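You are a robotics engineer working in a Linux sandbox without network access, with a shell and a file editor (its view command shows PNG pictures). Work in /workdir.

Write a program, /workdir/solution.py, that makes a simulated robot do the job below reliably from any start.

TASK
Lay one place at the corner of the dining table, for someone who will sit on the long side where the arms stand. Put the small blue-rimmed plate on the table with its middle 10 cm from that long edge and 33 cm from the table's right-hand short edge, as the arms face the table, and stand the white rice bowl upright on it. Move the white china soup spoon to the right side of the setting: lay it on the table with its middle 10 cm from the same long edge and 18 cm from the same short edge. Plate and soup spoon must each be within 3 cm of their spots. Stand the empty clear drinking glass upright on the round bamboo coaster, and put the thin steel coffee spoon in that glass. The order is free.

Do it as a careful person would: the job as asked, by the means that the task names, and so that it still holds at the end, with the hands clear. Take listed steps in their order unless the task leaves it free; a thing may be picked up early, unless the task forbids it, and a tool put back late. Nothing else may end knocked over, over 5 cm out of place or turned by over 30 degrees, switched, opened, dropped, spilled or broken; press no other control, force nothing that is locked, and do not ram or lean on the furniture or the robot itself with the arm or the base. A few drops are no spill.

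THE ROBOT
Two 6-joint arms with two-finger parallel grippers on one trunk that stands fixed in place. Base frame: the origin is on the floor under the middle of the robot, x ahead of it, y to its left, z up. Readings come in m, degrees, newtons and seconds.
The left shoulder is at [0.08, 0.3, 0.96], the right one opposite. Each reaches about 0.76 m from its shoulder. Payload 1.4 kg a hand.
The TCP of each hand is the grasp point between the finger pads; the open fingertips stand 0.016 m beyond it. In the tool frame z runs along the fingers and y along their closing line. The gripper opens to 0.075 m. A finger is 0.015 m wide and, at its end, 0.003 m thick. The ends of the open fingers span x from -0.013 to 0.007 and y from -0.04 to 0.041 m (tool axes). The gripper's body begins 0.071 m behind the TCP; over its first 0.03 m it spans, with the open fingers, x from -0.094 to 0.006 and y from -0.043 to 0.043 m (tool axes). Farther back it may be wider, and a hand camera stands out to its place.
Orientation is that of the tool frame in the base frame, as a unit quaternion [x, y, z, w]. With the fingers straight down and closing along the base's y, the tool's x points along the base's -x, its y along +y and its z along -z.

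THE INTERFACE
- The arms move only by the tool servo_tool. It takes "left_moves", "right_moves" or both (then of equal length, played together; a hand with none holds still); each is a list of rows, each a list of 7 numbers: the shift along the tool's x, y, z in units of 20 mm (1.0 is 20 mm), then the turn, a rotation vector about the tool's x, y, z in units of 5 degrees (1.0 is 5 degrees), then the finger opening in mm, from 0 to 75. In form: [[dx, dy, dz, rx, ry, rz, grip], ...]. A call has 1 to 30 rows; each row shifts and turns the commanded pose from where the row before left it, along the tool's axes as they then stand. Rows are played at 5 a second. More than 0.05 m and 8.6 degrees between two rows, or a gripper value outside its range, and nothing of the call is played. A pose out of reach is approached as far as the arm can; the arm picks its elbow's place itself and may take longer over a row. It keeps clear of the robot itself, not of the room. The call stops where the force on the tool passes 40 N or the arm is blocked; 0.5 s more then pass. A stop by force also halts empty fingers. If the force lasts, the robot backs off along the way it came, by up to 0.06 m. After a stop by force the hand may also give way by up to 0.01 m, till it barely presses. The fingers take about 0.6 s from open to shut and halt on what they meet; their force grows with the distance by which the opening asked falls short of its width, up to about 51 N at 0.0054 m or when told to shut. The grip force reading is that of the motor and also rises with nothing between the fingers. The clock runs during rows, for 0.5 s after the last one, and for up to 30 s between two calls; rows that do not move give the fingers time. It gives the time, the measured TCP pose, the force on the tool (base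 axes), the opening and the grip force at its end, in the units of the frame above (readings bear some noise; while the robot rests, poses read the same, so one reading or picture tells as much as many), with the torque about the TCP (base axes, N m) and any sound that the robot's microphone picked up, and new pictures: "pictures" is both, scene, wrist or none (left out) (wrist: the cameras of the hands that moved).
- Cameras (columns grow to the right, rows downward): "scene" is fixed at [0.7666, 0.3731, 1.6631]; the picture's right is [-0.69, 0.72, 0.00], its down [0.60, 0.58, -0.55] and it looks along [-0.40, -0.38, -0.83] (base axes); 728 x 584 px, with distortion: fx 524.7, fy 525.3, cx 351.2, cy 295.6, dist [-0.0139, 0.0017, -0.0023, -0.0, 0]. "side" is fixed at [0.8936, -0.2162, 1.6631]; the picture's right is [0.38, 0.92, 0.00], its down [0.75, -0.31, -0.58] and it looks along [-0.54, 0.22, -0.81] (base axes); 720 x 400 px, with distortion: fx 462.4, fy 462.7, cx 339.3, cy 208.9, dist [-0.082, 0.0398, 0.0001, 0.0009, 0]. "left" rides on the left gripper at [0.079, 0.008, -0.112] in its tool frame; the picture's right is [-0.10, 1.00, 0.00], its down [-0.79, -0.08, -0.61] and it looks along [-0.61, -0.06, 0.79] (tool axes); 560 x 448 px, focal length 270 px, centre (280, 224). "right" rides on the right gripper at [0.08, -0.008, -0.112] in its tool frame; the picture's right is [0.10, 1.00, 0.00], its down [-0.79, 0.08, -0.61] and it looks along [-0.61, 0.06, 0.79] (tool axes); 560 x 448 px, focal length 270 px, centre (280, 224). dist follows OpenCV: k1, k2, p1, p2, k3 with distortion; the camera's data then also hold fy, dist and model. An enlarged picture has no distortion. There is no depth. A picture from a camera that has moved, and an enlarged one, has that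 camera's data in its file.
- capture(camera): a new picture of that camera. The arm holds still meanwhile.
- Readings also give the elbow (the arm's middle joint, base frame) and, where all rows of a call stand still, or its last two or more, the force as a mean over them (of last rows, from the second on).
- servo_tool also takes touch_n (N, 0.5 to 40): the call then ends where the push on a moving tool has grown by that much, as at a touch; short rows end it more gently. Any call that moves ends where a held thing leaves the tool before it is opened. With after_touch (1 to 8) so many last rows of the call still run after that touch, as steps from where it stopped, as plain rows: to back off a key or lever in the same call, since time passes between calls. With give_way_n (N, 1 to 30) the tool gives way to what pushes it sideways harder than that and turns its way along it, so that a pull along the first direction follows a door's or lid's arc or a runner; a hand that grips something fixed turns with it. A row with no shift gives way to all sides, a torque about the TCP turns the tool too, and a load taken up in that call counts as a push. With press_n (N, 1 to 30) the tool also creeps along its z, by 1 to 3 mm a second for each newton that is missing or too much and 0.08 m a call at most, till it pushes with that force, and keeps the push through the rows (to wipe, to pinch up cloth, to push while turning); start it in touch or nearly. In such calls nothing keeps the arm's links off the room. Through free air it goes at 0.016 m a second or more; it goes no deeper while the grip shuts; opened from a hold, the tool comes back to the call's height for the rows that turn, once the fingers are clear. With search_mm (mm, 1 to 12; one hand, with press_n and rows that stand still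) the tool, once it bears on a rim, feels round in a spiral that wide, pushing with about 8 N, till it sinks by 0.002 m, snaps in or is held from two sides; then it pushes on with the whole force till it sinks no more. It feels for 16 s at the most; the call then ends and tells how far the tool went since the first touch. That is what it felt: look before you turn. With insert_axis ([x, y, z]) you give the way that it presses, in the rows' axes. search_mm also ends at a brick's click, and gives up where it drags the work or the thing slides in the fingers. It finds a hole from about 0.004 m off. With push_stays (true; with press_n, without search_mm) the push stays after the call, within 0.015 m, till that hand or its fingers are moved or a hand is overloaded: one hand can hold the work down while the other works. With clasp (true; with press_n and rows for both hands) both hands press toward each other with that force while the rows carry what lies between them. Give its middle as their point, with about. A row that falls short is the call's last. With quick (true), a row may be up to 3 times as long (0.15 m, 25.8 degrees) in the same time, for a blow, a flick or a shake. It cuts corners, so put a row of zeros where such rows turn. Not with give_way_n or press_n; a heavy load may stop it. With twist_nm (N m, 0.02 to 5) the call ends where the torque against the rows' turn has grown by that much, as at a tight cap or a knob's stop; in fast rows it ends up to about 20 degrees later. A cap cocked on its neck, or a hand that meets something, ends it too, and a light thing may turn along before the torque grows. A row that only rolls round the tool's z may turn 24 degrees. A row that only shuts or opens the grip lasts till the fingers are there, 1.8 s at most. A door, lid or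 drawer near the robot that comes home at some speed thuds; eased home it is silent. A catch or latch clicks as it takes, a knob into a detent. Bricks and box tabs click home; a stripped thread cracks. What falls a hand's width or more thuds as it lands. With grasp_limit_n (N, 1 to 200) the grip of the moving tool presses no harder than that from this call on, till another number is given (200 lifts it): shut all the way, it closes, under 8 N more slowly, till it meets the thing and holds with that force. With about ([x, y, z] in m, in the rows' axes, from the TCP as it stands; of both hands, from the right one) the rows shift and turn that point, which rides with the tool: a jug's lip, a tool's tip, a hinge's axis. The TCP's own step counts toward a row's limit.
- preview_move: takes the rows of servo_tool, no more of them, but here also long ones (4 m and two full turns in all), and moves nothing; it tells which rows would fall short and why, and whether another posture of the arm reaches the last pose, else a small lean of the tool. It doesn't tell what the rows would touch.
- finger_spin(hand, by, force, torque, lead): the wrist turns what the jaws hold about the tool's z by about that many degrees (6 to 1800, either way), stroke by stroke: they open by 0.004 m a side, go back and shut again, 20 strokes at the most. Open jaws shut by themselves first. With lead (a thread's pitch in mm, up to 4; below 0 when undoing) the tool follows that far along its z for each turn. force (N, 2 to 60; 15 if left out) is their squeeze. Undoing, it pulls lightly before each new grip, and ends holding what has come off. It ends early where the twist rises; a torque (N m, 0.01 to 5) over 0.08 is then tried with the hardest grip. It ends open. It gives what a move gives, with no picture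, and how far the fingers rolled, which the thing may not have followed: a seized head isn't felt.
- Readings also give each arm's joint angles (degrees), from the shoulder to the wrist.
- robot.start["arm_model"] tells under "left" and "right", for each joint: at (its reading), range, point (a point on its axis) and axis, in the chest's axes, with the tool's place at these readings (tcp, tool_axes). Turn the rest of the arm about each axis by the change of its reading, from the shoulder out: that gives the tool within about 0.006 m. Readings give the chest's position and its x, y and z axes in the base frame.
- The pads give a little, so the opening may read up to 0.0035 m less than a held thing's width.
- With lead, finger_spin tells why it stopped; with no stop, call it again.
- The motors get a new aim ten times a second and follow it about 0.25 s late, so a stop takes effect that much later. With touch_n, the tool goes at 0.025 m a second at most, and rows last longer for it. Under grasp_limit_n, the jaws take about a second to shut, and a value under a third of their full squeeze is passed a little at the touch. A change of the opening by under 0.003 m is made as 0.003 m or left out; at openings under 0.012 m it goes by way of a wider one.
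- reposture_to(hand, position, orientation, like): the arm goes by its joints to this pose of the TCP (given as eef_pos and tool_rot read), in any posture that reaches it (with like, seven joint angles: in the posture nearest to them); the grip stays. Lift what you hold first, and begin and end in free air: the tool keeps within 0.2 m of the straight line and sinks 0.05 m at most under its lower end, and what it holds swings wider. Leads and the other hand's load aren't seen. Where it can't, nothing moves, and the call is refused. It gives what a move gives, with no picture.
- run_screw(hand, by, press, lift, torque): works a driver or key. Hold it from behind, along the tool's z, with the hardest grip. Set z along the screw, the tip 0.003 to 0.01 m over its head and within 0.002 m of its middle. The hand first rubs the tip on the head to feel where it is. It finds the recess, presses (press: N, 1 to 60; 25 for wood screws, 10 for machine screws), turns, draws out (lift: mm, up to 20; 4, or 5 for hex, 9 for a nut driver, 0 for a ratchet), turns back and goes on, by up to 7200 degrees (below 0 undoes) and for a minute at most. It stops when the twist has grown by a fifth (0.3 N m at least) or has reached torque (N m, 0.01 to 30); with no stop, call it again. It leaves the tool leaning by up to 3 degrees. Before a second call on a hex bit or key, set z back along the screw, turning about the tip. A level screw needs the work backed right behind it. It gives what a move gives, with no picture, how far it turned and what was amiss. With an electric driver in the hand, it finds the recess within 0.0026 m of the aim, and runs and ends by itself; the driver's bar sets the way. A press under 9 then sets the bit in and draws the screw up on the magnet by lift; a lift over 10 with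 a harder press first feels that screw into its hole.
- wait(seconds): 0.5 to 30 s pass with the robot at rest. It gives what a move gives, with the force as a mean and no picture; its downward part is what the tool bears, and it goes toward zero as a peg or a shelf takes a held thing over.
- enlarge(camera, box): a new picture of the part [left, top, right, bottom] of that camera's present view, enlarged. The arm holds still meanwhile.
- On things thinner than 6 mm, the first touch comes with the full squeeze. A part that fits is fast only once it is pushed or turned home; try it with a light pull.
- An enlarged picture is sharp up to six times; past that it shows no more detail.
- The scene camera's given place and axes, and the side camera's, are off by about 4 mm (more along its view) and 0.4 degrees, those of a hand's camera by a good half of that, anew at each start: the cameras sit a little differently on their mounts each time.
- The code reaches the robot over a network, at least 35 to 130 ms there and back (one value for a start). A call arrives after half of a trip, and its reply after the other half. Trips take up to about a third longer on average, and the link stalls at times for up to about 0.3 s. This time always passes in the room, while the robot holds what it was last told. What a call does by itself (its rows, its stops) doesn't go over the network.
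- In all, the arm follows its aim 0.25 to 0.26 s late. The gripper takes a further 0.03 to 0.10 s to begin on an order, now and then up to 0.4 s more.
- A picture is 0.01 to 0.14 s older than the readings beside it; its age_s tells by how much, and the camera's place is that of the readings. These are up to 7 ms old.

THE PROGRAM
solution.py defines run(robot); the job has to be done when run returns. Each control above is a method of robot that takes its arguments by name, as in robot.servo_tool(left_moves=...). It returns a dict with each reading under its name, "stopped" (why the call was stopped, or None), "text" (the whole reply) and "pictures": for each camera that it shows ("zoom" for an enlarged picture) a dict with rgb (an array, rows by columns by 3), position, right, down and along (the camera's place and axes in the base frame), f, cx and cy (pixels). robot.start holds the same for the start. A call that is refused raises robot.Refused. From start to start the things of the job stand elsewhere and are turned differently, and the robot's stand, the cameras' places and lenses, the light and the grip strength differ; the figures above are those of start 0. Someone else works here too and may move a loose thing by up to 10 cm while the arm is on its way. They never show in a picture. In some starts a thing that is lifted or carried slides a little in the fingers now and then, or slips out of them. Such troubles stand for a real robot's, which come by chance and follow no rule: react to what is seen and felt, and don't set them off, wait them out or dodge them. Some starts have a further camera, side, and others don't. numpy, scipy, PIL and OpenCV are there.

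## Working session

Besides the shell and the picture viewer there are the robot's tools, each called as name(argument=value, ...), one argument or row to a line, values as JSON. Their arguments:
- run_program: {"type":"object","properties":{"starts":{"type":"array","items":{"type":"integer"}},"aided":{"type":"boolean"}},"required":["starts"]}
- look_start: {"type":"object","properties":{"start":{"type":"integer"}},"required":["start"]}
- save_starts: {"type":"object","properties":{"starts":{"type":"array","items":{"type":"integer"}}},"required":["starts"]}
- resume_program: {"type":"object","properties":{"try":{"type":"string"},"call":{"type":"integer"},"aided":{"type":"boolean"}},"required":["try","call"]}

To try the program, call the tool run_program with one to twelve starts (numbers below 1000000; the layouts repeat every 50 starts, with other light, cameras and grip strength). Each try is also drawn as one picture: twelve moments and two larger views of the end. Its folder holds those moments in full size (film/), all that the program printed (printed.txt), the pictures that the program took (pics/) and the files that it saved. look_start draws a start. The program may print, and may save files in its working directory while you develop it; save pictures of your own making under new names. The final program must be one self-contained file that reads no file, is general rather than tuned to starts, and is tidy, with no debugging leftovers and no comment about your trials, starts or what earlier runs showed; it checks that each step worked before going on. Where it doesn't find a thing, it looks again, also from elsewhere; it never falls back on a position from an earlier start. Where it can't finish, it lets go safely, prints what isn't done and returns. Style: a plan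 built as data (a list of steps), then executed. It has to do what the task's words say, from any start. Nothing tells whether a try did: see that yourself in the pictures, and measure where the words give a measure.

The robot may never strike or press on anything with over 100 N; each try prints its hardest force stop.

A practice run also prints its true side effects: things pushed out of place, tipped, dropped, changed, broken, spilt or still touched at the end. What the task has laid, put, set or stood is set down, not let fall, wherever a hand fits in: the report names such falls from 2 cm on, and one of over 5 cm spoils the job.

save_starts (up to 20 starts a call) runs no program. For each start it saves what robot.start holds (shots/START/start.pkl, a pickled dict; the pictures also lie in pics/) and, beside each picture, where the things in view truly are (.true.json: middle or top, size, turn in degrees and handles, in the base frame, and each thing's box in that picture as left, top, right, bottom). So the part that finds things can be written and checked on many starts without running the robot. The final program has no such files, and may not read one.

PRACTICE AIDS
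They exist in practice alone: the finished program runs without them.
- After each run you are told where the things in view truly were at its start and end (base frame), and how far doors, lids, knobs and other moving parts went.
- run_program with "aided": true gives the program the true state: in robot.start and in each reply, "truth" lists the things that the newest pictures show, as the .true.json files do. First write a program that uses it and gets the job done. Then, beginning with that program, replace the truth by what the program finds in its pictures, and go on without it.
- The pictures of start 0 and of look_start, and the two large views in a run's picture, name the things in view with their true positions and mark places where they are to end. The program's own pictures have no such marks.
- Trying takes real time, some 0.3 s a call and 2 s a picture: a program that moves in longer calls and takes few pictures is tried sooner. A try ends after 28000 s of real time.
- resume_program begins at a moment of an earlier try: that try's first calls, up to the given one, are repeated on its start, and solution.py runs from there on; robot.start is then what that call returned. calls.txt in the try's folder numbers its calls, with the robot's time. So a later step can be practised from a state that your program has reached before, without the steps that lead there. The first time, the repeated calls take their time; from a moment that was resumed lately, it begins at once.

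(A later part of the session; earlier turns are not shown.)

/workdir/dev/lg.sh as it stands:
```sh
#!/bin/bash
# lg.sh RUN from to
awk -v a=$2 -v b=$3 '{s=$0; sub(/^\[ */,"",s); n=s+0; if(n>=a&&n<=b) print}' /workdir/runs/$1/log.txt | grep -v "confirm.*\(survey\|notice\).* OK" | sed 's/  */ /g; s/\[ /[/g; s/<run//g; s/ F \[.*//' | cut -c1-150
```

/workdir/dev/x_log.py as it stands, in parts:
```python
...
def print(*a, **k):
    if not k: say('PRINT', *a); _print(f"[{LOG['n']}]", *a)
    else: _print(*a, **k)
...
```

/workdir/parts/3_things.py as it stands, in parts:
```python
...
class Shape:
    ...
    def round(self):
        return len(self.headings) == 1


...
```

run_program(
  starts=[16,21,22,23,24,25,26,27,28,29,30,31],
  aided=true,
)

```text
start 16: the program ran to its end; ended at 234 s after 150 calls; force stops 0; side effects: none; picture: runs/015_start16/film.png
truly, at the start (base frame, m): small plate middle [0.52, 0.206, 0.771], turned -1.0 degrees; dining table top [0.445, 0.67, 0.76], turned 0.0 degrees; child rice bowl middle [0.526, -0.2, 0.788], turned -75.0 degrees; china spoon middle [0.375, 0.101, 0.769], turned 90.0 degrees; juice glass middle [0.361, -0.254, 0.803], turned 130.0 degrees; bamboo coaster middle [0.55, 0.03, 0.763], turned 0.0 degrees; coffee spoon middle [0.398, -0.115, 0.765], turned 108.0 degrees; mangosteen middle [0.66, -0.24, 0.782], turned 0.0 degrees; filled dough ball middle [0.665, 0.22, 0.78], turned 0.0 degrees; guava middle [0.66, -0.13, 0.793], turned 0.0 degrees; stone mortar middle [0.7, 0.38, 0.796], turned 0.0 degrees; tea cup middle [0.635, 0.08, 0.783], turned 0.0 degrees; tea cup middle [0.635, 0.01, 0.783], turned 80.0 degrees; tea cup middle [0.703, 0.08, 0.783], turned 40.0 degrees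; scale needle middle [0.791, -0.15, 0.872], turned to 0.2 degrees (shut 0.0, open 360.0); table gas stove knob middle [0.685, 0.598, 0.808], turned to 0.0 degrees (shut 0.0, open 150.0)
truly, at the end (base frame, m): small plate middle [0.41, -0.001, 0.771], turned -39.0 degrees; dining table top [0.445, 0.67, 0.76], turned 0.0 degrees; child rice bowl middle [0.41, -0.001, 0.796], turned -38.0 degrees; china spoon middle [0.411, -0.148, 0.769], turned 0.0 degrees; juice glass middle [0.547, 0.03, 0.809], turned 166.0 degrees; bamboo coaster middle [0.55, 0.03, 0.763], turned 0.0 degrees; coffee spoon middle [0.566, 0.031, 0.835], turned -170.0 degrees
truly, parts that move: scale needle turns from 0 (shut) to 360 (open) degrees: 0.2 at the start, 0.2 to 0.2 on the way, 0.2 at the end; table gas stove knob turns from 0 (shut) to 150 (open) degrees: 0 at the start, 0 to 0 on the way, 0 at the end; scale pan slides from -2 (shut) to 22 (open) mm: 0 at the start, 0 to 0 on the way, 0 at the end
[150] The place is laid.

start 21: the program ran to its end; ended at 226 s after 151 calls; force stops 0; side effects: none; picture: runs/015_start21/film.png
truly, at the start (base frame, m): small plate middle [0.52, 0.27, 0.771], turned 0.0 degrees; dining table top [0.445, 0.72, 0.76], turned 0.0 degrees; child rice bowl middle [0.548, -0.132, 0.788], turned -10.0 degrees; china spoon middle [0.378, 0.138, 0.769], turned 90.0 degrees; juice glass middle [0.356, -0.178, 0.803], turned 30.0 degrees; bamboo coaster middle [0.55, 0.08, 0.763], turned 0.0 degrees; coffee spoon middle [0.4, -0.038, 0.765], turned -85.0 degrees; filled dough ball middle [0.665, 0.27, 0.78], turned 0.0 degrees; mangosteen middle [0.66, -0.19, 0.782], turned 0.0 degrees; tea cup middle [0.635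, 0.13, 0.783], turned 0.0 degrees; stone mortar middle [0.7, 0.43, 0.796], turned 0.0 degrees; guava middle [0.66, -0.08, 0.793], turned 0.0 degrees; tea cup middle [0.635, 0.06, 0.783], turned 80.0 degrees; tea cup middle [0.703, 0.13, 0.783], turned 40.0 degrees; tea cup middle [0.703, 0.06, 0.783], turned 120.0 degrees; scale needle middle [0.791, -0.1, 0.872], turned to 0.2 degrees (shut 0.0, open 360.0)
truly, at the end (base frame, m): small plate middle [0.409, 0.051, 0.771], turned -48.0 degrees; dining table top [0.445, 0.72, 0.76], turned 0.0 degrees; child rice bowl middle [0.411, 0.053, 0.796], turned 20.0 degrees; china spoon middle [0.413, -0.097, 0.769], turned 1.0 degrees; juice glass middle [0.549, 0.08, 0.809], turned 61.0 degrees; bamboo coaster middle [0.55, 0.08, 0.763], turned 0.0 degrees; coffee spoon middle [0.565, 0.086, 0.834], turned -150.0 degrees; filled dough ball middle [0.665, 0.27, 0.78], turned 0.0 degrees
truly, parts that move: scale needle turns from 0 (shut) to 360 (open) degrees: 0.2 at the start, 0.2 to 0.2 on the way, 0.2 at the end; scale pan slides from -2 (shut) to 22 (open) mm: 0 at the start, 0 to 0 on the way, 0 at the end
[151] The place is laid.

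start 22: the program ran to its end; ended at 238 s after 154 calls; force stops 0; side effects: none; picture: runs/015_start22/film.png
truly, at the start (base frame, m): small plate middle [0.565, 0.294, 0.771], turned -90.0 degrees; dining table top [0.495, 0.72, 0.76], turned 0.0 degrees; child rice bowl middle [0.577, -0.107, 0.788], turned 11.0 degrees; china spoon middle [0.421, 0.057, 0.769], turned 90.0 degrees; juice glass middle [0.592, -0.231, 0.803], turned -19.0 degrees; bamboo coaster middle [0.6, 0.08, 0.763], turned 0.0 degrees; coffee spoon middle [0.478, -0.035, 0.765], turned -92.0 degrees; filled dough ball middle [0.715, 0.27, 0.78], turned 0.0 degrees; mangosteen middle [0.71, -0.19, 0.782], turned 0.0 degrees; tea cup middle [0.685, 0.13, 0.783], turned 0.0 degrees; stone mortar middle [0.75, 0.43, 0.796], turned 0.0 degrees; tea cup middle [0.685, 0.06, 0.783], turned 80.0 degrees; guava middle [0.71, -0.08, 0.793], turned 0.0 degrees; tea cup middle [0.753, 0.13, 0.783], turned 40.0 degrees; tea cup middle [0.753, 0.06, 0.783], turned 120.0 degrees
truly, at the end (base frame, m): small plate middle [0.469, 0.054, 0.771], turned -78.0 degrees; dining table top [0.495, 0.72, 0.76], turned 0.0 degrees; child rice bowl middle [0.474, 0.053, 0.796], turned 27.0 degrees; china spoon middle [0.459, -0.098, 0.769], turned 24.0 degrees; juice glass middle [0.598, 0.08, 0.809], turned 5.0 degrees; bamboo coaster middle [0.6, 0.08, 0.763], turned 0.0 degrees; coffee spoon middle [0.608, 0.094, 0.834], turned -130.0 degrees
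truly, parts that move: scale needle turns from 0 (shut) to 360 (open) degrees: 0.2 at the start, 0.2 to 0.2 on the way, 0.2 at the end; scale pan slides from -2 (shut) to 22 (open) mm: 0 at the start, 0 to 0 on the way, 0 at the end
[154] The place is laid.

start 23: the program ran to its end; ended at 254 s after 169 calls; force stops 0; side effects: none; picture: runs/015_start23/film.png
truly, at the start (base frame, m): small plate middle [0.52, 0.22, 0.771], turned 0.0 degrees; dining table top [0.445, 0.67, 0.76], turned 0.0 degrees; child rice bowl middle [0.528, -0.158, 0.788], turned 180.0 degrees; china spoon middle [0.39, 0.191, 0.769], turned 90.0 degrees; juice glass middle [0.546, -0.281, 0.803], turned 161.0 degrees; bamboo coaster middle [0.55, 0.03, 0.763], turned 0.0 degrees; coffee spoon middle [0.407, 0.037, 0.765], turned 1.0 degrees; mangosteen middle [0.66, -0.24, 0.782], turned 0.0 degrees; filled dough ball middle [0.665, 0.22, 0.78], turned 0.0 degrees; guava middle [0.66, -0.13, 0.793], turned 0.0 degrees; stone mortar middle [0.7, 0.38, 0.796], turned 0.0 degrees; tea cup middle [0.635, 0.08, 0.783], turned 0.0 degrees; tea cup middle [0.635, 0.01, 0.783], turned 80.0 degrees; tea cup middle [0.703, 0.08, 0.783], turned 40.0 degrees; scale needle middle [0.791, -0.15, 0.872], turned to 0.2 degrees (shut 0.0, open 360.0); table gas stove knob middle [0.685, 0.598, 0.808], turned to 0.0 degrees (shut 0.0, open 150.0)
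truly, at the end (base frame, m): small plate middle [0.408, 0.001, 0.771], turned -45.0 degrees; dining table top [0.445, 0.67, 0.76], turned 0.0 degrees; child rice bowl middle [0.406, 0.003, 0.796], turned -156.0 degrees; china spoon middle [0.409, -0.148, 0.769], turned 12.0 degrees; juice glass middle [0.546, 0.029, 0.809], turned -169.0 degrees; bamboo coaster middle [0.55, 0.03, 0.763], turned 0.0 degrees; coffee spoon middle [0.563, 0.039, 0.835], turned -146.0 degrees
truly, parts that move: scale needle turns from 0 (shut) to 360 (open) degrees: 0.2 at the start, 0.2 to 0.2 on the way, 0.2 at the end; table gas stove knob turns from 0 (shut) to 150 (open) degrees: 0 at the start, 0 to 0 on the way, 0 at the end; scale pan slides from -2 (shut) to 22 (open) mm: 0 at the start, 0 to 0 on the way, 0 at the end
[46] the coffee spoon is no longer in its place
[169] The place is laid.

start 24: the program ran to its end; ended at 227 s after 156 calls; force stops 0; side effects: none; picture: runs/015_start24/film.png
truly, at the start (base frame, m): small plate middle [0.57, 0.27, 0.771], turned 0.0 degrees; dining table top [0.495, 0.72, 0.76], turned 0.0 degrees; child rice bowl middle [0.575, -0.169, 0.788], turned -100.0 degrees; china spoon middle [0.384, 0.275, 0.769], turned 90.0 degrees; juice glass middle [0.411, -0.229, 0.803], turned 153.0 degrees; bamboo coaster middle [0.6, 0.08, 0.763], turned 0.0 degrees; coffee spoon middle [0.403, -0.018, 0.765], turned -114.0 degrees; filled dough ball middle [0.715, 0.27, 0.78], turned 0.0 degrees; mangosteen middle [0.71, -0.19, 0.782], turned 0.0 degrees; tea cup middle [0.685, 0.13, 0.783], turned 0.0 degrees; stone mortar middle [0.75, 0.43, 0.796], turned 0.0 degrees; tea cup middle [0.685, 0.06, 0.783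], turned 80.0 degrees; guava middle [0.71, -0.08, 0.793], turned 0.0 degrees; tea cup middle [0.753, 0.13, 0.783], turned 40.0 degrees; tea cup middle [0.753, 0.06, 0.783], turned 120.0 degrees
truly, at the end (base frame, m): small plate middle [0.461, 0.05, 0.771], turned -35.0 degrees; dining table top [0.495, 0.72, 0.76], turned 0.0 degrees; child rice bowl middle [0.462, 0.046, 0.796], turned -81.0 degrees; china spoon middle [0.461, -0.098, 0.769], turned -1.0 degrees; juice glass middle [0.599, 0.078, 0.809], turned -179.0 degrees; bamboo coaster middle [0.6, 0.08, 0.763], turned 0.0 degrees; coffee spoon middle [0.617, 0.072, 0.835], turned 158.0 degrees
truly, parts that move: scale needle turns from 0 (shut) to 360 (open) degrees: 0.2 at the start, 0.2 to 0.2 on the way, 0.2 at the end; scale pan slides from -2 (shut) to 22 (open) mm: 0 at the start, 0 to 0 on the way, 0 at the end
[156] The place is laid.

start 25: the program ran to its end; ended at 259 s after 173 calls; force stops 0; side effects: none; picture: runs/015_start25/film.png
truly, at the start (base frame, m): small plate middle [0.539, 0.198, 0.771], turned -88.0 degrees; child rice bowl middle [0.58, -0.186, 0.788], turned 162.0 degrees; china spoon middle [0.416, 0.092, 0.769], turned 90.0 degrees; juice glass middle [0.441, -0.248, 0.803], turned -81.0 degrees; bamboo coaster middle [0.6, 0.03, 0.763], turned 0.0 degrees; coffee spoon middle [0.448, -0.011, 0.765], turned -7.0 degrees; mangosteen middle [0.71, -0.24, 0.782], turned 0.0 degrees; filled dough ball middle [0.715, 0.22, 0.78], turned 0.0 degrees; guava middle [0.71, -0.13, 0.793], turned 0.0 degrees; stone mortar middle [0.75, 0.38, 0.796], turned 0.0 degrees; tea cup middle [0.685, 0.08, 0.783], turned 0.0 degrees; tea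 cup middle [0.685, 0.01, 0.783], turned 80.0 degrees; tea cup middle [0.753, 0.08, 0.783], turned 40.0 degrees
truly, at the end (base frame, m): small plate middle [0.461, -0.003, 0.771], turned -110.0 degrees; child rice bowl middle [0.462, 0.002, 0.796], turned -161.0 degrees; china spoon middle [0.46, -0.149, 0.769], turned 0.0 degrees; juice glass middle [0.597, 0.028, 0.809], turned -46.0 degrees; bamboo coaster middle [0.6, 0.03, 0.763], turned 0.0 degrees; coffee spoon middle [0.614, 0.028, 0.835], turned 162.0 degrees
truly, parts that move: scale needle turns from 0 (shut) to 360 (open) degrees: 0.2 at the start, 0.2 to 0.2 on the way, 0.2 at the end; scale pan slides from -2 (shut) to 22 (open) mm: 0 at the start, 0 to 0 on the way, 0 at the end
[173] The place is laid.

start 26: the program ran to its end; ended at 231 s after 151 calls; force stops 0; side effects: none; picture: runs/015_start26/film.png
truly, at the start (base frame, m): small plate middle [0.52, 0.17, 0.771], turned 0.0 degrees; dining table top [0.445, 0.62, 0.76], turned 0.0 degrees; child rice bowl middle [0.551, -0.206, 0.788], turned -3.0 degrees; china spoon middle [0.391, 0.172, 0.769], turned 90.0 degrees; juice glass middle [0.404, -0.193, 0.803], turned -120.0 degrees; bamboo coaster middle [0.55, -0.02, 0.763], turned 0.0 degrees; coffee spoon middle [0.441, -0.05, 0.765], turned 115.0 degrees; mangosteen middle [0.66, -0.29, 0.782], turned 0.0 degrees; guava middle [0.66, -0.18, 0.793], turned 0.0 degrees; filled dough ball middle [0.665, 0.17, 0.78], turned 0.0 degrees; stone mortar middle [0.7, 0.33, 0.796], turned 0.0 degrees; tea cup middle [0.635, -0.04, 0.783], turned 80.0 degrees; tea cup middle [0.635, 0.03, 0.783], turned 0.0 degrees; table gas stove knob middle [0.685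, 0.548, 0.808], turned to 0.0 degrees (shut 0.0, open 150.0); gas lock lever middle [0.716, 0.534, 0.853], turned to 90.0 degrees (shut 0.0, open 90.0); tea cup middle [0.703, -0.04, 0.783], turned 120.0 degrees
truly, at the end (base frame, m): small plate middle [0.412, -0.049, 0.771], turned -37.0 degrees; dining table top [0.445, 0.62, 0.76], turned 0.0 degrees; child rice bowl middle [0.414, -0.045, 0.796], turned 15.0 degrees; china spoon middle [0.411, -0.198, 0.769], turned 0.0 degrees; juice glass middle [0.546, -0.023, 0.809], turned -104.0 degrees; bamboo coaster middle [0.55, -0.02, 0.763], turned 0.0 degrees; coffee spoon middle [0.564, -0.018, 0.834], turned -162.0 degrees; mangosteen middle [0.66, -0.29, 0.782], turned 0.0 degrees
truly, parts that move: table gas stove knob turns from 0 (shut) to 150 (open) degrees: 0 at the start, 0 to 0 on the way, 0 at the end; gas lock lever turns from 0 (shut) to 90 (open) degrees: 90 at the start, 90 to 90 on the way, 90 at the end; scale needle turns from 0 (shut) to 360 (open) degrees: 0.2 at the start, 0.2 to 0.2 on the way, 0.2 at the end; scale pan slides from -2 (shut) to 22 (open) mm: 0 at the start, 0 to 0 on the way, 0 at the end
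[151] The place is laid.

start 27: the program ran to its end; ended at 283 s after 184 calls; force stops 0; side effects: none; picture: runs/015_start27/film.png
truly, at the start (base frame, m): small plate middle [0.62, 0.17, 0.771], turned 0.0 degrees; dining table top [0.545, 0.62, 0.76], turned 0.0 degrees; child rice bowl middle [0.653, -0.243, 0.788], turned -177.0 degrees; china spoon middle [0.475, 0.175, 0.769], turned 90.0 degrees; juice glass middle [0.514, -0.268, 0.803], turned -62.0 degrees; bamboo coaster middle [0.65, -0.02, 0.763], turned 0.0 degrees; coffee spoon middle [0.517, -0.118, 0.765], turned -64.0 degrees; mangosteen middle [0.76, -0.29, 0.782], turned 0.0 degrees; guava middle [0.76, -0.18, 0.793], turned 0.0 degrees; filled dough ball middle [0.765, 0.17, 0.78], turned 0.0 degrees; stone mortar middle [0.8, 0.33, 0.796], turned 0.0 degrees; tea cup middle [0.735, -0.04, 0.783], turned 80.0 degrees; tea cup middle [0.735, 0.03, 0.783], turned 0.0 degrees
truly, at the end (base frame, m): small plate middle [0.512, -0.049, 0.771], turned -23.0 degrees; child rice bowl middle [0.514, -0.048, 0.796], turned -152.0 degrees; china spoon middle [0.514, -0.198, 0.769], turned 1.0 degrees; juice glass middle [0.645, -0.024, 0.809], turned -50.0 degrees; bamboo coaster middle [0.65, -0.02, 0.763], turned 0.0 degrees; coffee spoon middle [0.661, -0.02, 0.835], turned -157.0 degrees
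truly, parts that move: scale needle turns from 0 (shut) to 360 (open) degrees: 0.2 at the start, 0.2 to 0.2 on the way, 0.2 at the end; scale pan slides from -2 (shut) to 22 (open) mm: 0 at the start, 0 to 0 on the way, 0 at the end
[33] the coffee spoon has been moved
[184] The place is laid.

start 28: the program ran to its end; ended at 257 s after 173 calls; force stops 0; side effects: none; picture: runs/015_start28/film.png
truly, at the start (base frame, m): small plate middle [0.57, 0.27, 0.771], turned 0.0 degrees; dining table top [0.495, 0.72, 0.76], turned 0.0 degrees; child rice bowl middle [0.59, -0.15, 0.788], turned -75.0 degrees; china spoon middle [0.485, 0.082, 0.769], turned 90.0 degrees; juice glass middle [0.399, -0.197, 0.803], turned -57.0 degrees; bamboo coaster middle [0.6, 0.08, 0.763], turned 0.0 degrees; coffee spoon middle [0.412, 0.035, 0.765], turned 88.0 degrees; filled dough ball middle [0.715, 0.27, 0.78], turned 0.0 degrees; mangosteen middle [0.71, -0.19, 0.782], turned 0.0 degrees; tea cup middle [0.685, 0.13, 0.783], turned 0.0 degrees; tea cup middle [0.685, 0.06, 0.783], turned 80.0 degrees; stone mortar middle [0.75, 0.43, 0.796], turned 0.0 degrees; guava middle [0.71, -0.08, 0.793], turned 0.0 degrees; tea cup middle [0.753, 0.13, 0.783], turned 40.0 degrees; tea cup middle [0.753, 0.06, 0.783], turned 120.0 degrees
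truly, at the end (base frame, m): small plate middle [0.459, 0.052, 0.771], turned -35.0 degrees; dining table top [0.495, 0.72, 0.76], turned 0.0 degrees; child rice bowl middle [0.462, 0.05, 0.796], turned -54.0 degrees; china spoon middle [0.459, -0.099, 0.769], turned 0.0 degrees; juice glass middle [0.6, 0.078, 0.809], turned -21.0 degrees; bamboo coaster middle [0.6, 0.08, 0.763], turned 0.0 degrees; coffee spoon middle [0.616, 0.072, 0.835], turned 159.0 degrees
truly, parts that move: scale needle turns from 0 (shut) to 360 (open) degrees: 0.2 at the start, 0.2 to 0.2 on the way, 0.2 at the end; scale pan slides from -2 (shut) to 22 (open) mm: 0 at the start, 0 to 0 on the way, 0 at the end
[82] the soup spoon is no longer in its place
[173] The place is laid.

start 29: the program ran to its end; ended at 258 s after 176 calls; force stops 0; side effects: none; picture: runs/015_start29/film.png
truly, at the start (base frame, m): small plate middle [0.585, 0.286, 0.771], turned 91.0 degrees; dining table top [0.495, 0.67, 0.76], turned 0.0 degrees; child rice bowl middle [0.578, -0.165, 0.788], turned 5.0 degrees; china spoon middle [0.383, 0.245, 0.769], turned 90.0 degrees; juice glass middle [0.399, -0.197, 0.803], turned 104.0 degrees; bamboo coaster middle [0.6, 0.03, 0.763], turned 0.0 degrees; coffee spoon middle [0.417, -0.052, 0.765], turned 86.0 degrees; mangosteen middle [0.71, -0.24, 0.782], turned 0.0 degrees; filled dough ball middle [0.715, 0.22, 0.78], turned 0.0 degrees; guava middle [0.71, -0.13, 0.793], turned 0.0 degrees; stone mortar middle [0.75, 0.38, 0.796], turned 0.0 degrees; tea cup middle [0.685, 0.08, 0.783], turned 0.0 degrees; tea cup middle [0.685, 0.01, 0.783], turned 80.0 degrees; tea cup middle [0.753, 0.08, 0.783], turned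 40.0 degrees
truly, at the end (base frame, m): small plate middle [0.463, -0.003, 0.771], turned 43.0 degrees; dining table top [0.495, 0.67, 0.76], turned 0.0 degrees; child rice bowl middle [0.464, 0.001, 0.796], turned 28.0 degrees; china spoon middle [0.46, -0.149, 0.769], turned 18.0 degrees; juice glass middle [0.601, 0.032, 0.809], turned 111.0 degrees; bamboo coaster middle [0.6, 0.03, 0.763], turned 0.0 degrees; coffee spoon middle [0.618, 0.026, 0.834], turned 169.0 degrees
truly, parts that move: scale needle turns from 0 (shut) to 360 (open) degrees: 0.2 at the start, 0.2 to 0.2 on the way, 0.2 at the end; scale pan slides from -2 (shut) to 22 (open) mm: 0 at the start, 0 to 0 on the way, 0 at the end; table gas stove knob turns from 0 (shut) to 150 (open) degrees: 0 at the start, 0 to 0 on the way, 0 at the end; gas lock lever turns from 0 (shut) to 90 (open) degrees: 90 at the start, 90 to 90 on the way, 90 at the end
[22] the glass is no longer in its place
[176] The place is laid.

start 30: the program ran to its end; ended at 311 s after 206 calls; force stops 0; side effects: none; picture: runs/015_start30/film.png
truly, at the start (base frame, m): small plate middle [0.52, 0.22, 0.771], turned 0.0 degrees; dining table top [0.445, 0.67, 0.76], turned 0.0 degrees; child rice bowl middle [0.549, -0.159, 0.788], turned 4.0 degrees; china spoon middle [0.349, 0.141, 0.769], turned 90.0 degrees; juice glass middle [0.42, -0.271, 0.803], turned -71.0 degrees; bamboo coaster middle [0.55, 0.03, 0.763], turned 0.0 degrees; coffee spoon middle [0.399, -0.045, 0.765], turned -131.0 degrees; mangosteen middle [0.66, -0.24, 0.782], turned 0.0 degrees; filled dough ball middle [0.665, 0.22, 0.78], turned 0.0 degrees; guava middle [0.66, -0.13, 0.793], turned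 0.0 degrees; stone mortar middle [0.7, 0.38, 0.796], turned 0.0 degrees; tea cup middle [0.635, 0.08, 0.783], turned 0.0 degrees; tea cup middle [0.635, 0.01, 0.783], turned 80.0 degrees; tea cup middle [0.703, 0.08, 0.783], turned 40.0 degrees; table gas stove knob middle [0.685, 0.598, 0.808], turned to 0.0 degrees (shut 0.0, open 150.0); gas lock lever middle [0.716, 0.584, 0.853], turned to 90.0 degrees (shut 0.0, open 90.0)
truly, at the end (base frame, m): small plate middle [0.41, 0.001, 0.771], turned -43.0 degrees; dining table top [0.445, 0.67, 0.76], turned 0.0 degrees; child rice bowl middle [0.417, 0.004, 0.796], turned 28.0 degrees; china spoon middle [0.41, -0.15, 0.769], turned 0.0 degrees; juice glass middle [0.551, 0.029, 0.809], turned -50.0 degrees; bamboo coaster middle [0.55, 0.03, 0.763], turned 0.0 degrees; coffee spoon middle [0.567, 0.027, 0.834], turned 167.0 degrees
truly, parts that move: table gas stove knob turns from 0 (shut) to 150 (open) degrees: 0 at the start, 0 to 0 on the way, 0 at the end; gas lock lever turns from 0 (shut) to 90 (open) degrees: 90 at the start, 90 to 90 on the way, 90 at the end; scale needle turns from 0 (shut) to 360 (open) degrees: 0.2 at the start, 0.2 to 0.2 on the way, 0.2 at the end; scale pan slides from -2 (shut) to 22 (open) mm: 0 at the start, 0 to 0 on the way, 0 at the end
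[22] the glass is no longer in its place
[206] The place is laid.

start 31: the program ran to its end; ended at 291 s after 197 calls; force stops 0; side effects: none; picture: runs/015_start31/film.png
truly, at the start (base frame, m): small plate middle [0.614, 0.257, 0.771], turned -91.0 degrees; dining table top [0.545, 0.67, 0.76], turned 0.0 degrees; child rice bowl middle [0.632, -0.232, 0.788], turned 179.0 degrees; china spoon middle [0.509, 0.039, 0.769], turned 90.0 degrees; juice glass middle [0.474, -0.299, 0.803], turned 90.0 degrees; bamboo coaster middle [0.65, 0.03, 0.763], turned 0.0 degrees; coffee spoon middle [0.464, -0.122, 0.764], turned 0.0 degrees; mangosteen middle [0.76, -0.24, 0.782], turned 0.0 degrees; filled dough ball middle [0.765, 0.22, 0.78], turned 0.0 degrees; guava middle [0.76, -0.13, 0.793], turned 0.0 degrees; tea cup middle [0.735, 0.08, 0.783], turned 0.0 degrees; stone mortar middle [0.8, 0.38, 0.796], turned 0.0 degrees
truly, at the end (base frame, m): small plate middle [0.513, 0.002, 0.771], turned -120.0 degrees; dining table top [0.545, 0.67, 0.76], turned 0.0 degrees; child rice bowl middle [0.513, 0.0, 0.796], turned -159.0 degrees; china spoon middle [0.513, -0.15, 0.769], turned 0.0 degrees; juice glass middle [0.645, 0.032, 0.809], turned 120.0 degrees; bamboo coaster middle [0.65, 0.03, 0.763], turned 0.0 degrees; coffee spoon middle [0.659, 0.043, 0.835], turned -146.0 degrees
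truly, parts that move: scale needle turns from 0 (shut) to 360 (open) degrees: 0.2 at the start, 0.2 to 0.2 on the way, 0.2 at the end; scale pan slides from -2 (shut) to 22 (open) mm: 0 at the start, 0 to 0 on the way, 0 at the end
[71] the coffee spoon is no longer in its place
[197] The place is laid.
```

```bash
cd /workdir; python dev/rep.py 015 | sed 's/ n[0-9]//g; s/   */ /g' | cut -c1-300 | grep -v PRINT
```

```text
015_start16 gl l w68 in(0 1 0) t0 end(-0 -1) | co r w6 in(1 1 -2) t77 end(15 -3) | so r w11 in(-0 2 -1) t0 end(-0 1) | pl l w2 in(-3 -1 2) t4 end(-0 0) | bo r w4 in(-2 3 0) t3 end(0 -1)
 [ 78 123.7] find coffee spoon None true@78 [256. 361. 75.] yaw -170.0 tilt 67 foot 7
015_start21 gl l w65 in(3 0 0) t2 end(5 -0) | co r w6 in(-1 2 -3) t77 end(13 -1) | so r w11 in(1 1 -0) t6 end(4 5) | pl l w2 in(-3 -0 2) t2 end(-3 -0) | bo r w7 in(1 2 2) t4 end(1 1)
 [ 77 117.8] find coffee spoon None true@77 [255. 366. 74.] yaw -150.0 tilt 54 foot 9
015_start22 gl r w68 in(1 -1 0) t0 end(-0 -1) | co r w6 in(0 1 -1) t78 end(12 1) | so r w11 in(-1 1 0) t0 end(-1 2) | pl r w3 in(4 -2 -1) t6 end(8 -5) | bo r w8 in(1 -4 -0) t3 end(3 -3)
 [ 79 126.4] find coffee spoon None true@79 [248. 374. 74.] yaw -130.0 tilt 55 foot 9
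015_start23 gl r w68 in(-2 2 1) t1 end(-5 1) | co l w6 in(0 1 1) t78 end(13 -1) | so r w10 in(-1 2 -5) t0 end(-0 2) | pl l w3 in(-2 -3 4) t3 end(-4 -2) | bo r w2 in(-3 4 1) t3 end(-0 3)
 [ 31 46.0] find coffee spoon None true@31 [ 97. 367. 5.] yaw 1.0 tilt 0 foot 0
 [ 43 69.4] MOVED coffee spoon since 42 [ 17. -57. 0.] yaw 1.0 1.0 tilt 0
 [ 45 69.4] MOVED coffee spoon since 44 [ 8. -26. 0.] yaw 1.0 -1.0 tilt 0
 [ 46 69.4] confirm take<take<run coffee spoon NO [ 89.5 357.5 0. ] 3 [[0.03, 1.0], [0.03, 1.0], [0.08, 1.0]] true@46 [122. 284. 5.] yaw -1.0 tilt 0 foot 0
 [ 50 75.7] confirm survey<run<run coffee spoon NO [ 91. 370.1 0. ] -7 [[0.09, 1.0], [0.1, 1.0]] true@50 [122. 284. 5.] yaw -1.0 tilt 0 foot 0
 [ 97 150.9] find coffee spoon None true@97 [253. 369. 75.] yaw -146.0 tilt 67 foot 7
015_start24 gl l w67 in(1 -2 -3) t0 end(1 1) | co l w6 in(-1 1 1) t78 end(12 3) | so l w11 in(-0 2 1) t1 end(-0 2) | pl l w3 in(-1 0 2) t4 end(-2 1) | bo r w3 in(-2 -5 0) t4 end(-0 -4)
 [ 76 117.8] find coffee spoon None true@76 [257. 352. 75.] yaw 158.0 tilt 66 foot 7
015_start25 gl l w68 in(-2 -2 -1) t0 end(-1 -2) | co l w6 in(-2 -1 -0) t1 end(-1 -1) | co l w6 in(0 0 1) t78 end(11 7) | so r w10 in(-1 1 -1) t0 end(-1 0) | pl l w3 in(-2 -1 3) t6 end(0 -2) | bo r w3 in(-2 6 -3) t3 end(3 3)
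 [ 31 46.1] find coffee spoon None true@31 [ 88. 319. 5.] yaw -7.0 tilt 0 foot 0
 [101 157.9] find coffee spoon None true@101 [254. 358. 75.] yaw 162.0 tilt 66 foot 7
015_start26 gl l w68 in(0 -3 -2) t0 end(2 -2) | co r w6 in(0 1 -1) t78 end(12 -5) | so r w11 in(1 2 1) t1 end(1 -0) | pl l w4 in(-2 0 1) t3 end(-3 2) | bo r w8 in(1 4 2) t3 end(4 3)
 [ 31 46.0] find coffee spoon None true@31 [131. 330. 5.] yaw 115.0 tilt 0 foot 0
 [ 76 117.6] find coffee spoon None true@76 [254. 362. 74.] yaw -162.0 tilt 55 foot 9
015_start27 gl r w68 in(-22 -3 -23) t3 end(-231 -173) | gl r w68 in(-18 -3 -24) t3 end(-5 -5) | gl r w68 in(-7 -2 2) t1 end(-8 -4) | co r w6 in(-1 1 -1) t78 end(13 -5) | so r w11 in(1 1 -4) t1 end(8 3) | pl l w3 in(-2 3 1) t3 end(-2 3) | bo r w7 in(-2 2 0) t5 end(1 0)
 [ 24 34.8] confirm take<take<run glass NO [105.8 111.8 0. ] 0 [[0.16, 1.0]] true@24 [104. 112. 43.] yaw -62.0 tilt 0 foot 0
 [ 30 46.2] MOVED coffee spoon since 29 [-3. 28. 0.] yaw -64.0 -59.0 tilt 0
 [ 43 63.2] MOVED juice glass since 42 [-5. 0. 0.] yaw -67.0 -75.0 tilt 0
 [108 165.3] find coffee spoon None true@108 [251. 360. 75.] yaw -157.0 tilt 60 foot 8
015_start28 gl l w67 in(1 -0 -3) t0 end(3 -3) | co l w6 in(-2 1 2) t78 end(10 0) | so r w11 in(-0 2 2) t1 end(2 2) | pl l w3 in(-3 2 4) t3 end(-5 0) | bo r w8 in(-1 -5 1) t4 end(-0 -2)
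 [ 31 46.8] find soup spoon None true@31 [125. 362. 9.] yaw 90.0 tilt 0 foot 0
 [ 77 120.5] find coffee spoon None true@77 [256. 352. 75.] yaw 159.0 tilt 67 foot 7
 [ 79 128.2] MOVED china spoon since 78 [-25. -44. 0.] yaw 90.0 91.0 tilt 0
 [ 82 128.2] confirm take<take<run soup spoon NO [133.9 353. 0. ] 87 [[0.07, 0.96], [0.07, 1.0], [0.11, 1.0]] true@82 [100. 318. 9.] yaw 91.0 tilt 0 foot 0
 [ 86 135.4] confirm survey<run<run soup spoon NO [117. 354.9 0. ] 91 [[0.06, 1.0], [0.06, 1.0]] true@86 [100. 318. 9.] yaw 91.0 tilt 0 foot 0
015_start29 gl r w66 in(2 2 -0) t2 end(2 1) | co l w6 in(6 0 -6) t85 end(7 -2) | so r w11 in(0 1 -2) t0 end(1 2) | pl l w3 in(2 -0 2) t4 end(2 -0) | bo r w5 in(1 5 -2) t2 end(3 3)
 [ 19 32.7] MOVED juice glass since 18 [52. 32. 0.] yaw 104.0 104.0 tilt 0
 [ 20 32.7] MOVED juice glass since 19 [12. 8. 0.] yaw 104.0 103.0 tilt 1
 [ 21 32.7] MOVED juice glass since 20 [17. 10. 0.] yaw 103.0 102.0 tilt 0
 [ 22 32.7] confirm take<take<run glass NO [ 43.9 137.2 0. ] 0 [[0.07, 1.0], [-0.01, 1.0], [-0.03, 1.0]] true@22 [120. 183. 43.] yaw 102.0 tilt 0 foot 0
 [ 26 39.8] confirm survey<run<run glass NO [ 31.4 124.9 0. ] 0 [[-0.01, 1.0], [0.08, 1.0]] true@26 [120. 183. 43.] yaw 102.0 tilt 0 foot 0
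 [103 152.0] find coffee spoon None true@103 [258. 356. 74.] yaw 169.0 tilt 57 foot 8
015_start30 gl r w66 in(2 -1 1) t2 end(-0 -2) | co r w6 in(1 -1 1) t78 end(13 1) | so r w11 in(1 1 -1) t0 end(0 1) | pl l w4 in(-2 -0 2) t2 end(-2 -1) | bo r w6 in(1 1 -1) t7 end(5 -3)
 [ 19 32.6] MOVED juice glass since 18 [68. 23. 0.] yaw -71.0 -71.0 tilt 0
 [ 22 32.6] confirm take<take<run glass NO [107.9 65.5 0. ] 0 [[-0.03, 1.0], [0.16, 1.0], [-0.01, 1.0]] true@22 [178. 82. 43.] yaw -71.0 tilt 0 foot 0
 [ 26 40.2] confirm survey<run<run glass NO [112.3 53.4 0. ] 0 [[0.08, 1.0], [0.14, 1.0]] true@26 [178. 82. 43.] yaw -71.0 tilt 0 foot 0
 [ 97 145.1] PLAN coffee spoon None
 [111 169.9] find coffee spoon None true@111 [257. 357. 74.] yaw 167.0 tilt 58 foot 8
 [120 184.3] confirm survey<run<run coffee spoon NO [293.2 328.2 0. ] 140 [[0.22, 1.0], [0.11, 1.0]] true@120 [257. 357. 74.] yaw 167.0 tilt 58 foot 8
 [132 200.7] PLAN coffee spoon None
 [146 221.1] find coffee spoon None true@146 [257. 357. 74.] yaw 167.0 tilt 58 foot 8
 [155 235.6] confirm survey<run<run coffee spoon NO [293.2 328.4 0. ] 141 [[0.21, 1.0], [0.12, 1.0]] true@155 [257. 357. 74.] yaw 167.0 tilt 58 foot 8
 [167 251.8] PLAN coffee spoon None
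 [184 277.1] find coffee spoon None true@184 [257. 357. 74.] yaw 167.0 tilt 58 foot 8
 [194 294.4] confirm survey<run<run coffee spoon NO [293.3 328.7 0. ] 141 [[0.22, 1.0], [0.12, 1.0]] true@194 [257. 357. 74.] yaw 167.0 tilt 58 foot 8
 [206 310.5] find coffee spoon None true@206 [257. 357. 74.] yaw 167.0 tilt 58 foot 8
015_start31 gl r w68 in(-2 1 -1) t1 end(4 -2) | co r w6 in(-0 1 1) t0 end(-0 1) | co r w6 in(-1 1 -1) t77 end(14 5) | so r w11 in(3 1 3) t0 end(5 1) | pl l w3 in(1 3 1) t3 end(1 5) | bo r w8 in(-2 -5 -0) t2 end(-1 -4)
 [ 68 106.0] MOVED coffee spoon since 67 [-35. -86. 0.] yaw -60.0 -60.0 tilt 0
 [ 71 106.0] confirm take<take<run coffee spoon NO [ 97.1 211.5 0. ] -53 [[0.05, 0.6], [0.02, 1.0], [0.14, 1.0]] true@71 [ 54. 123. 5.] yaw -60.0 tilt 0 foot 0
 [ 75 113.7] confirm survey<run<run coffee spoon NO [ 84.7 210.3 0. ] -61 [[0.13, 1.0], [0.01, 1.0]] true@75 [ 54. 123. 5.] yaw -60.0 tilt 0 foot 0
 [122 187.1] find coffee spoon None true@122 [249. 373. 75.] yaw -146.0 tilt 66 foot 7
```

```bash
cd /workdir && dev/lg.sh 015_start27 1 47 | grep -v "find\|park\|look_from" | cut -c1-160; python dev/show.py 015_start27 "21,24,25,26,32,33" 3 420
```

```text
[7 9.8] l look 267 change [2.1 -12.2 -0.8] [0.7 -1.6 0.5] sd [0.5 0.5 0.6]
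[9 12.3] l look 156 change [-0.2 2.1 -1.4] [0.4 -0.2 0. ] sd [0.5 0.8 0.7]
[12 18.6] r look 129 change [4.9 -7.3 0.9] [-2.4 0. 1.3] sd [1. 0.8 1.2]
[14 21.0] r look 179 change [-0.4 -1.6 -1.7] [-0.5 0.3 -0.3] sd [0.5 0.7 0.6]
[17 24.5] PLAN glass right cost 0.1 direct q [4.5 27.6 130.2 -28.2 91.4 5.1] -> [25.3 60.3 65.4 3.6 88.9 3.1]
[18 29.2] r grip 0.075 w 75.0 N 0.1 at [-105.9 -14.5 257.4]
[19 32.2] r travel<take<take at [39.7 112.8 86.1] miss [-1. -0.4 -0.9] [0.2 0.6 0.4] w 75.0
[20 32.2] r look 105 change [-2.6 2.4 1.3] [0.2 -0. -0.3] sd [1. 0.5 0.8]
[22 32.2] confirm take<take glass OK [102.5 112.6 0. ] 0 [[0.21, 1.0], [0.58, 1.0], [0.71, 1.0]] true@22 [104. 112. 43.] yaw -62.0 tilt 0 foot 0
[23 34.8] r go<take<take at [60.7 111.7 67.5] miss [-1.6 -0.9 -1.5] [0.1 0.7 0. ] w 75.0
[24 34.8] r look 81 change [-0.6 0.4 0.7] [0. 0. -0.3] sd [0.9 0.4 0.7]
[24 34.8] confirm take<take glass NO [105.8 111.8 0. ] 0 [[0.16, 1.0]] true@24 [104. 112. 43.] yaw -62.0 tilt 0 foot 0
[26 34.8] confirm take<take glass OK [104.9 113.9 0. ] 0 [[0.63, 1.0], [0.67, 1.0]] true@26 [104. 112. 43.] yaw -62.0 tilt 0 foot 0
[27 37.6] r go<take<take at [93.8 112.5 40.9] miss [-0.7 -0.1 -1.1] [-0. 0.5 -0.2] w 75.0
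[28 39.0] r grip 0 w 68.0 N 24.2 at [94.9 112.5 41.4]
[29 42.0] r go<take<take at [95.6 113.8 69.6] miss [1.1 1.2 2.6] [0.4 -0.5 -0.1] w 68.6
[30 46.2] MOVED coffee spoon since 29 [-3. 28. 0.] yaw -64.0 -59.0 tilt 0
[30 46.2] r travel<put at [232.8 359.4 79.5] miss [2.9 3.1 6.5] [0.6 -1.2 0.1] w 68.2
[31 46.2] r look 99 change [-2.2 0.2 -4.1] [-0.2 0.1 0.2] sd [0.9 0.3 0.6]
[33 46.2] confirm notice_moves<put coffee spoon NO [115.1 270.9 0. ] -58 [[0.34, 1.0], [0.49, 1.0]] true@33 [104. 290. 5.] yaw -59.0 tilt 0 foot 0
[33 46.2] PRINT the coffee spoon has been moved
[34 52.0] r travel<put<free_hand at [96.6 114.7 68.7] miss [2.1 2.1 1.7] [0.3 -0.3 0.1] w 68.2
[35 52.0] r look 72 change [-0.1 -0.2 -0. ] [0. 0.1 -0.1] sd [0.8 0.4 0.6]
[38 53.9] r go<settle<put at [95.4 110.4 67.7] miss [0.9 -2.2 0.7] [-0. -0.4 -0.3] w 68.2
[39 55.9] r go<set_down<put at [112.9 114.1 66.7] miss [18.4 1.5 26.7] [0.6 -5.6 -0.1] w 68.2
[40 57.5] r press<set_down<put at [113.1 114.2 67.7] miss [7.8 0.6 10.5] [0.1 -2.6 -0.2] w 68.2
[40 57.5] sank -1.1
[42 60.1] r grip 0.075 w 75.0 N 0.0 at [113.2 114.4 67.6]
[43 63.2] MOVED juice glass since 42 [-5. 0. 0.] yaw -67.0 -75.0 tilt 0
[43 63.2] r go<let_go<set_down at [55.8 115.2 107.5] miss [0.7 1. 0.8] [0.1 -0. 0.2] w 75.0
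[47 67.4] PLAN glass right cost 0.1 direct q [3.8 27.7 125.6 -18.8 90.5 4.6] -> [24.9 65.1 52.3 16.9 88.2 2.8]
```

View /workdir/view/g.png

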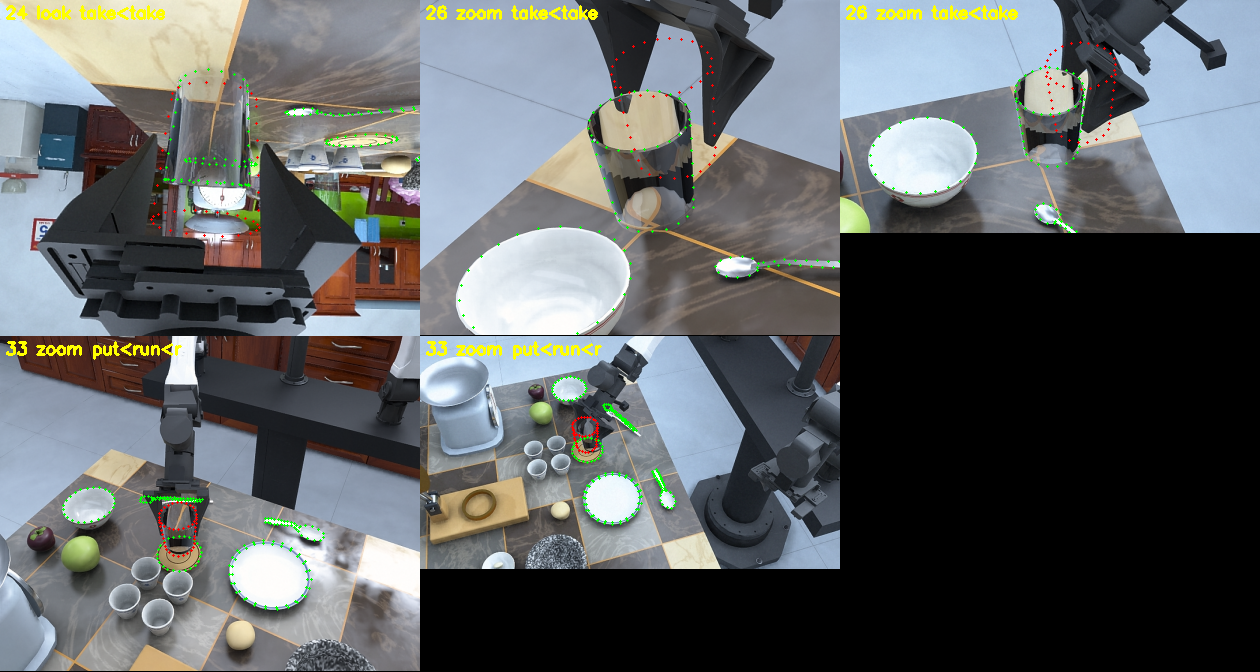

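```bash
cd /workdir && cat > solution.py <<'E'
import numpy as np
from scipy.spatial.transform import Rotation as R
def show(r):
    g=[t for t in r['truth'] if t['name']=='juice glass'][0]
    M=R.from_quat(r['right_tool_rot']).as_matrix()
    print(round(r['t'],1),np.round((np.array(g['centre'])-r['right_eef_pos'])@M*1e3),'z',g['centre'][2],'tilt',g['tilt'],'yaw',g['yaw'],'w',r['right_gripper_width'],r['right_gripper_force'],r['stopped'])
    return M
def run(robot):
    M=show(robot.start)
    for k in range(4): M=show(robot.servo_tool(right_moves=[[*(np.array([0,0,.004])@M/.02),0,0,0,0]]*2))
    for k in range(12): M=show(robot.servo_tool(right_moves=[[*(np.array([0,.006,.003])@M/.02),0,0,0,0]]*2))
E
```

```text
(no output)
```

resume_program(
  try="015_start27",
  call=29,
  aided=true,
)

```text
start 27: the program ran to its end; ended at 58 s after 16 calls; force stops 0; side effects: juice glass is still touched; picture: runs/016_start27/film.png
truly, at the start (base frame, m): small plate middle [0.62, 0.17, 0.771], turned 0.0 degrees; dining table top [0.545, 0.62, 0.76], turned 0.0 degrees; child rice bowl middle [0.653, -0.243, 0.788], turned -177.0 degrees; china spoon middle [0.475, 0.175, 0.769], turned 90.0 degrees; juice glass middle [0.514, -0.268, 0.803], turned -62.0 degrees; bamboo coaster middle [0.65, -0.02, 0.763], turned 0.0 degrees; coffee spoon middle [0.517, -0.118, 0.765], turned -64.0 degrees; mangosteen middle [0.76, -0.29, 0.782], turned 0.0 degrees; guava middle [0.76, -0.18, 0.793], turned 0.0 degrees; filled dough ball middle [0.765, 0.17, 0.78], turned 0.0 degrees; stone mortar middle [0.8, 0.33, 0.796], turned 0.0 degrees; tea cup middle [0.735, -0.04, 0.783], turned 80.0 degrees; tea cup middle [0.735, 0.03, 0.783], turned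 0.0 degrees
truly, at the end (base frame, m): small plate middle [0.62, 0.17, 0.771], turned 0.0 degrees; dining table top [0.545, 0.62, 0.76], turned 0.0 degrees; child rice bowl middle [0.653, -0.243, 0.788], turned -177.0 degrees; china spoon middle [0.475, 0.175, 0.769], turned 90.0 degrees; juice glass middle [0.499, -0.129, 0.92], turned -64.0 degrees; bamboo coaster middle [0.65, -0.02, 0.763], turned 0.0 degrees; coffee spoon middle [0.517, -0.118, 0.765], turned -64.0 degrees; tea cup middle [0.735, -0.04, 0.783], turned 80.0 degrees; guava middle [0.76, -0.18, 0.793], turned 0.0 degrees; tea cup middle [0.735, 0.03, 0.783], turned 0.0 degrees; mangosteen middle [0.76, -0.29, 0.782], turned 0.0 degrees; tea cup middle [0.803, -0.04, 0.783], turned 120.0 degrees; tea cup middle [0.803, 0.03, 0.783], turned 40.0 degrees; filled dough ball middle [0.765, 0.17, 0.78], turned 0.0 degrees
42.0 [27. -6.  4.] z 0.806 tilt 5 yaw -64.0 w 0.0686 24.4 None
43.0 [28. -6.  4.] z 0.814 tilt 5 yaw -64.0 w 0.0686 24.5 None
44.0 [28. -6.  4.] z 0.822 tilt 5 yaw -64.0 w 0.0686 24.3 None
45.0 [27. -6.  5.] z 0.828 tilt 5 yaw -64.0 w 0.0686 25.0 None
46.0 [27. -6.  4.] z 0.837 tilt 5 yaw -64.0 w 0.0686 24.9 None
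47.1 [28. -6.  4.] z 0.841 tilt 5 yaw -64.0 w 0.0686 24.6 None
48.1 [27. -6.  4.] z 0.848 tilt 5 yaw -64.0 w 0.0686 24.4 None
49.1 [27. -7.  3.] z 0.854 tilt 5 yaw -64.0 w 0.0686 24.5 None
50.1 [27. -7.  4.] z 0.86 tilt 5 yaw -64.0 w 0.0686 24.6 None
51.2 [27. -7.  4.] z 0.866 tilt 5 yaw -64.0 w 0.0686 24.9 None
52.2 [27. -6.  4.] z 0.873 tilt 5 yaw -64.0 w 0.0686 24.6 None
53.2 [27. -7.  4.] z 0.88 tilt 5 yaw -64.0 w 0.0686 23.9 None
54.2 [27. -7.  4.] z 0.887 tilt 5 yaw -64.0 w 0.0686 24.6 None
55.2 [27. -7.  4.] z 0.894 tilt 5 yaw -64.0 w 0.0686 24.3 None
56.3 [27. -7.  4.] z 0.905 tilt 4 yaw -64.0 w 0.0686 24.7 None
57.3 [27. -8.  4.] z 0.913 tilt 4 yaw -64.0 w 0.0686 24.6 None
58.3 [26. -7.  4.] z 0.92 tilt 4 yaw -64.0 w 0.0686 24.4 None
```

```bash
cd /workdir && sed -i 's/for k in range(4): M=show(robot.servo_tool(right_moves=\[\[\*(np.array(\[0,0,.004\])@M\/.02),0,0,0,0\]\]\*2))/for k in range(16): M=show(robot.servo_tool(right_moves=[[*(np.array([0,0,.004])@M\/.02),0,0,0,0]]))/; /range(12)/d' solution.py && tail -3 solution.py
```

```text
def run(robot):
    M=show(robot.start)
    for k in range(16): M=show(robot.servo_tool(right_moves=[[*(np.array([0,0,.004])@M/.02),0,0,0,0]]))
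```

resume_program(
  try="015_start27",
  call=28,
  aided=true,
)

```text
start 27: the program ran to its end; ended at 53 s after 16 calls; force stops 0; side effects: juice glass is still touched; picture: runs/017_start27/film.png
truly, at the start (base frame, m): small plate middle [0.62, 0.17, 0.771], turned 0.0 degrees; dining table top [0.545, 0.62, 0.76], turned 0.0 degrees; child rice bowl middle [0.653, -0.243, 0.788], turned -177.0 degrees; china spoon middle [0.475, 0.175, 0.769], turned 90.0 degrees; juice glass middle [0.514, -0.268, 0.803], turned -62.0 degrees; bamboo coaster middle [0.65, -0.02, 0.763], turned 0.0 degrees; coffee spoon middle [0.517, -0.118, 0.765], turned -64.0 degrees; mangosteen middle [0.76, -0.29, 0.782], turned 0.0 degrees; guava middle [0.76, -0.18, 0.793], turned 0.0 degrees; filled dough ball middle [0.765, 0.17, 0.78], turned 0.0 degrees; stone mortar middle [0.8, 0.33, 0.796], turned 0.0 degrees; tea cup middle [0.735, -0.04, 0.783], turned 80.0 degrees; tea cup middle [0.735, 0.03, 0.783], turned 0.0 degrees
truly, at the end (base frame, m): small plate middle [0.62, 0.17, 0.771], turned 0.0 degrees; dining table top [0.545, 0.62, 0.76], turned 0.0 degrees; child rice bowl middle [0.653, -0.243, 0.788], turned -177.0 degrees; china spoon middle [0.475, 0.175, 0.769], turned 90.0 degrees; juice glass middle [0.493, -0.271, 0.831], turned -61.0 degrees; bamboo coaster middle [0.65, -0.02, 0.763], turned 0.0 degrees; coffee spoon middle [0.517, -0.118, 0.765], turned -64.0 degrees; mangosteen middle [0.76, -0.29, 0.782], turned 0.0 degrees; guava middle [0.76, -0.18, 0.793], turned 0.0 degrees; tea cup middle [0.735, -0.04, 0.783], turned 80.0 degrees; tea cup middle [0.803, -0.04, 0.783], turned 120.0 degrees; tea cup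 middle [0.735, 0.03, 0.783], turned 0.0 degrees; tea cup middle [0.803, 0.03, 0.783], turned 40.0 degrees
39.0 [-4. -1.  2.] z 0.803 tilt 0 yaw -62.0 w 0.068 24.3 None
39.9 [-4. -0.  2.] z 0.803 tilt 0 yaw -62.0 w 0.068 24.0 None
40.7 [-4. -1.  2.] z 0.803 tilt 0 yaw -62.0 w 0.068 24.4 None
41.5 [-4. -1.  2.] z 0.803 tilt 1 yaw -62.0 w 0.068 23.8 None
42.3 [-3.  0.  2.] z 0.803 tilt 1 yaw -62.0 w 0.068 24.0 None
43.1 [-4. -1.  2.] z 0.805 tilt 2 yaw -62.0 w 0.068 23.4 None
44.0 [-3. -1.  2.] z 0.809 tilt 2 yaw -62.0 w 0.068 23.9 None
44.8 [-3. -1.  2.] z 0.813 tilt 2 yaw -62.0 w 0.068 23.7 None
45.6 [-3. -1.  2.] z 0.816 tilt 2 yaw -62.0 w 0.068 23.8 None
47.0 [18. -2.  6.] z 0.803 tilt 1 yaw -61.0 w 0.0688 22.1 None
47.8 [17. -2.  6.] z 0.807 tilt 1 yaw -61.0 w 0.0688 21.8 None
48.6 [17. -2.  6.] z 0.811 tilt 1 yaw -61.0 w 0.0688 21.9 None
49.5 [17. -3.  6.] z 0.815 tilt 1 yaw -61.0 w 0.0688 21.7 None
50.3 [18. -3.  6.] z 0.819 tilt 1 yaw -61.0 w 0.0688 21.5 None
51.1 [18. -3.  6.] z 0.823 tilt 1 yaw -61.0 w 0.0688 21.9 None
51.9 [18. -4.  6.] z 0.827 tilt 1 yaw -61.0 w 0.0688 22.2 None
52.8 [18. -3.  7.] z 0.831 tilt 1 yaw -61.0 w 0.0688 21.8 None
```

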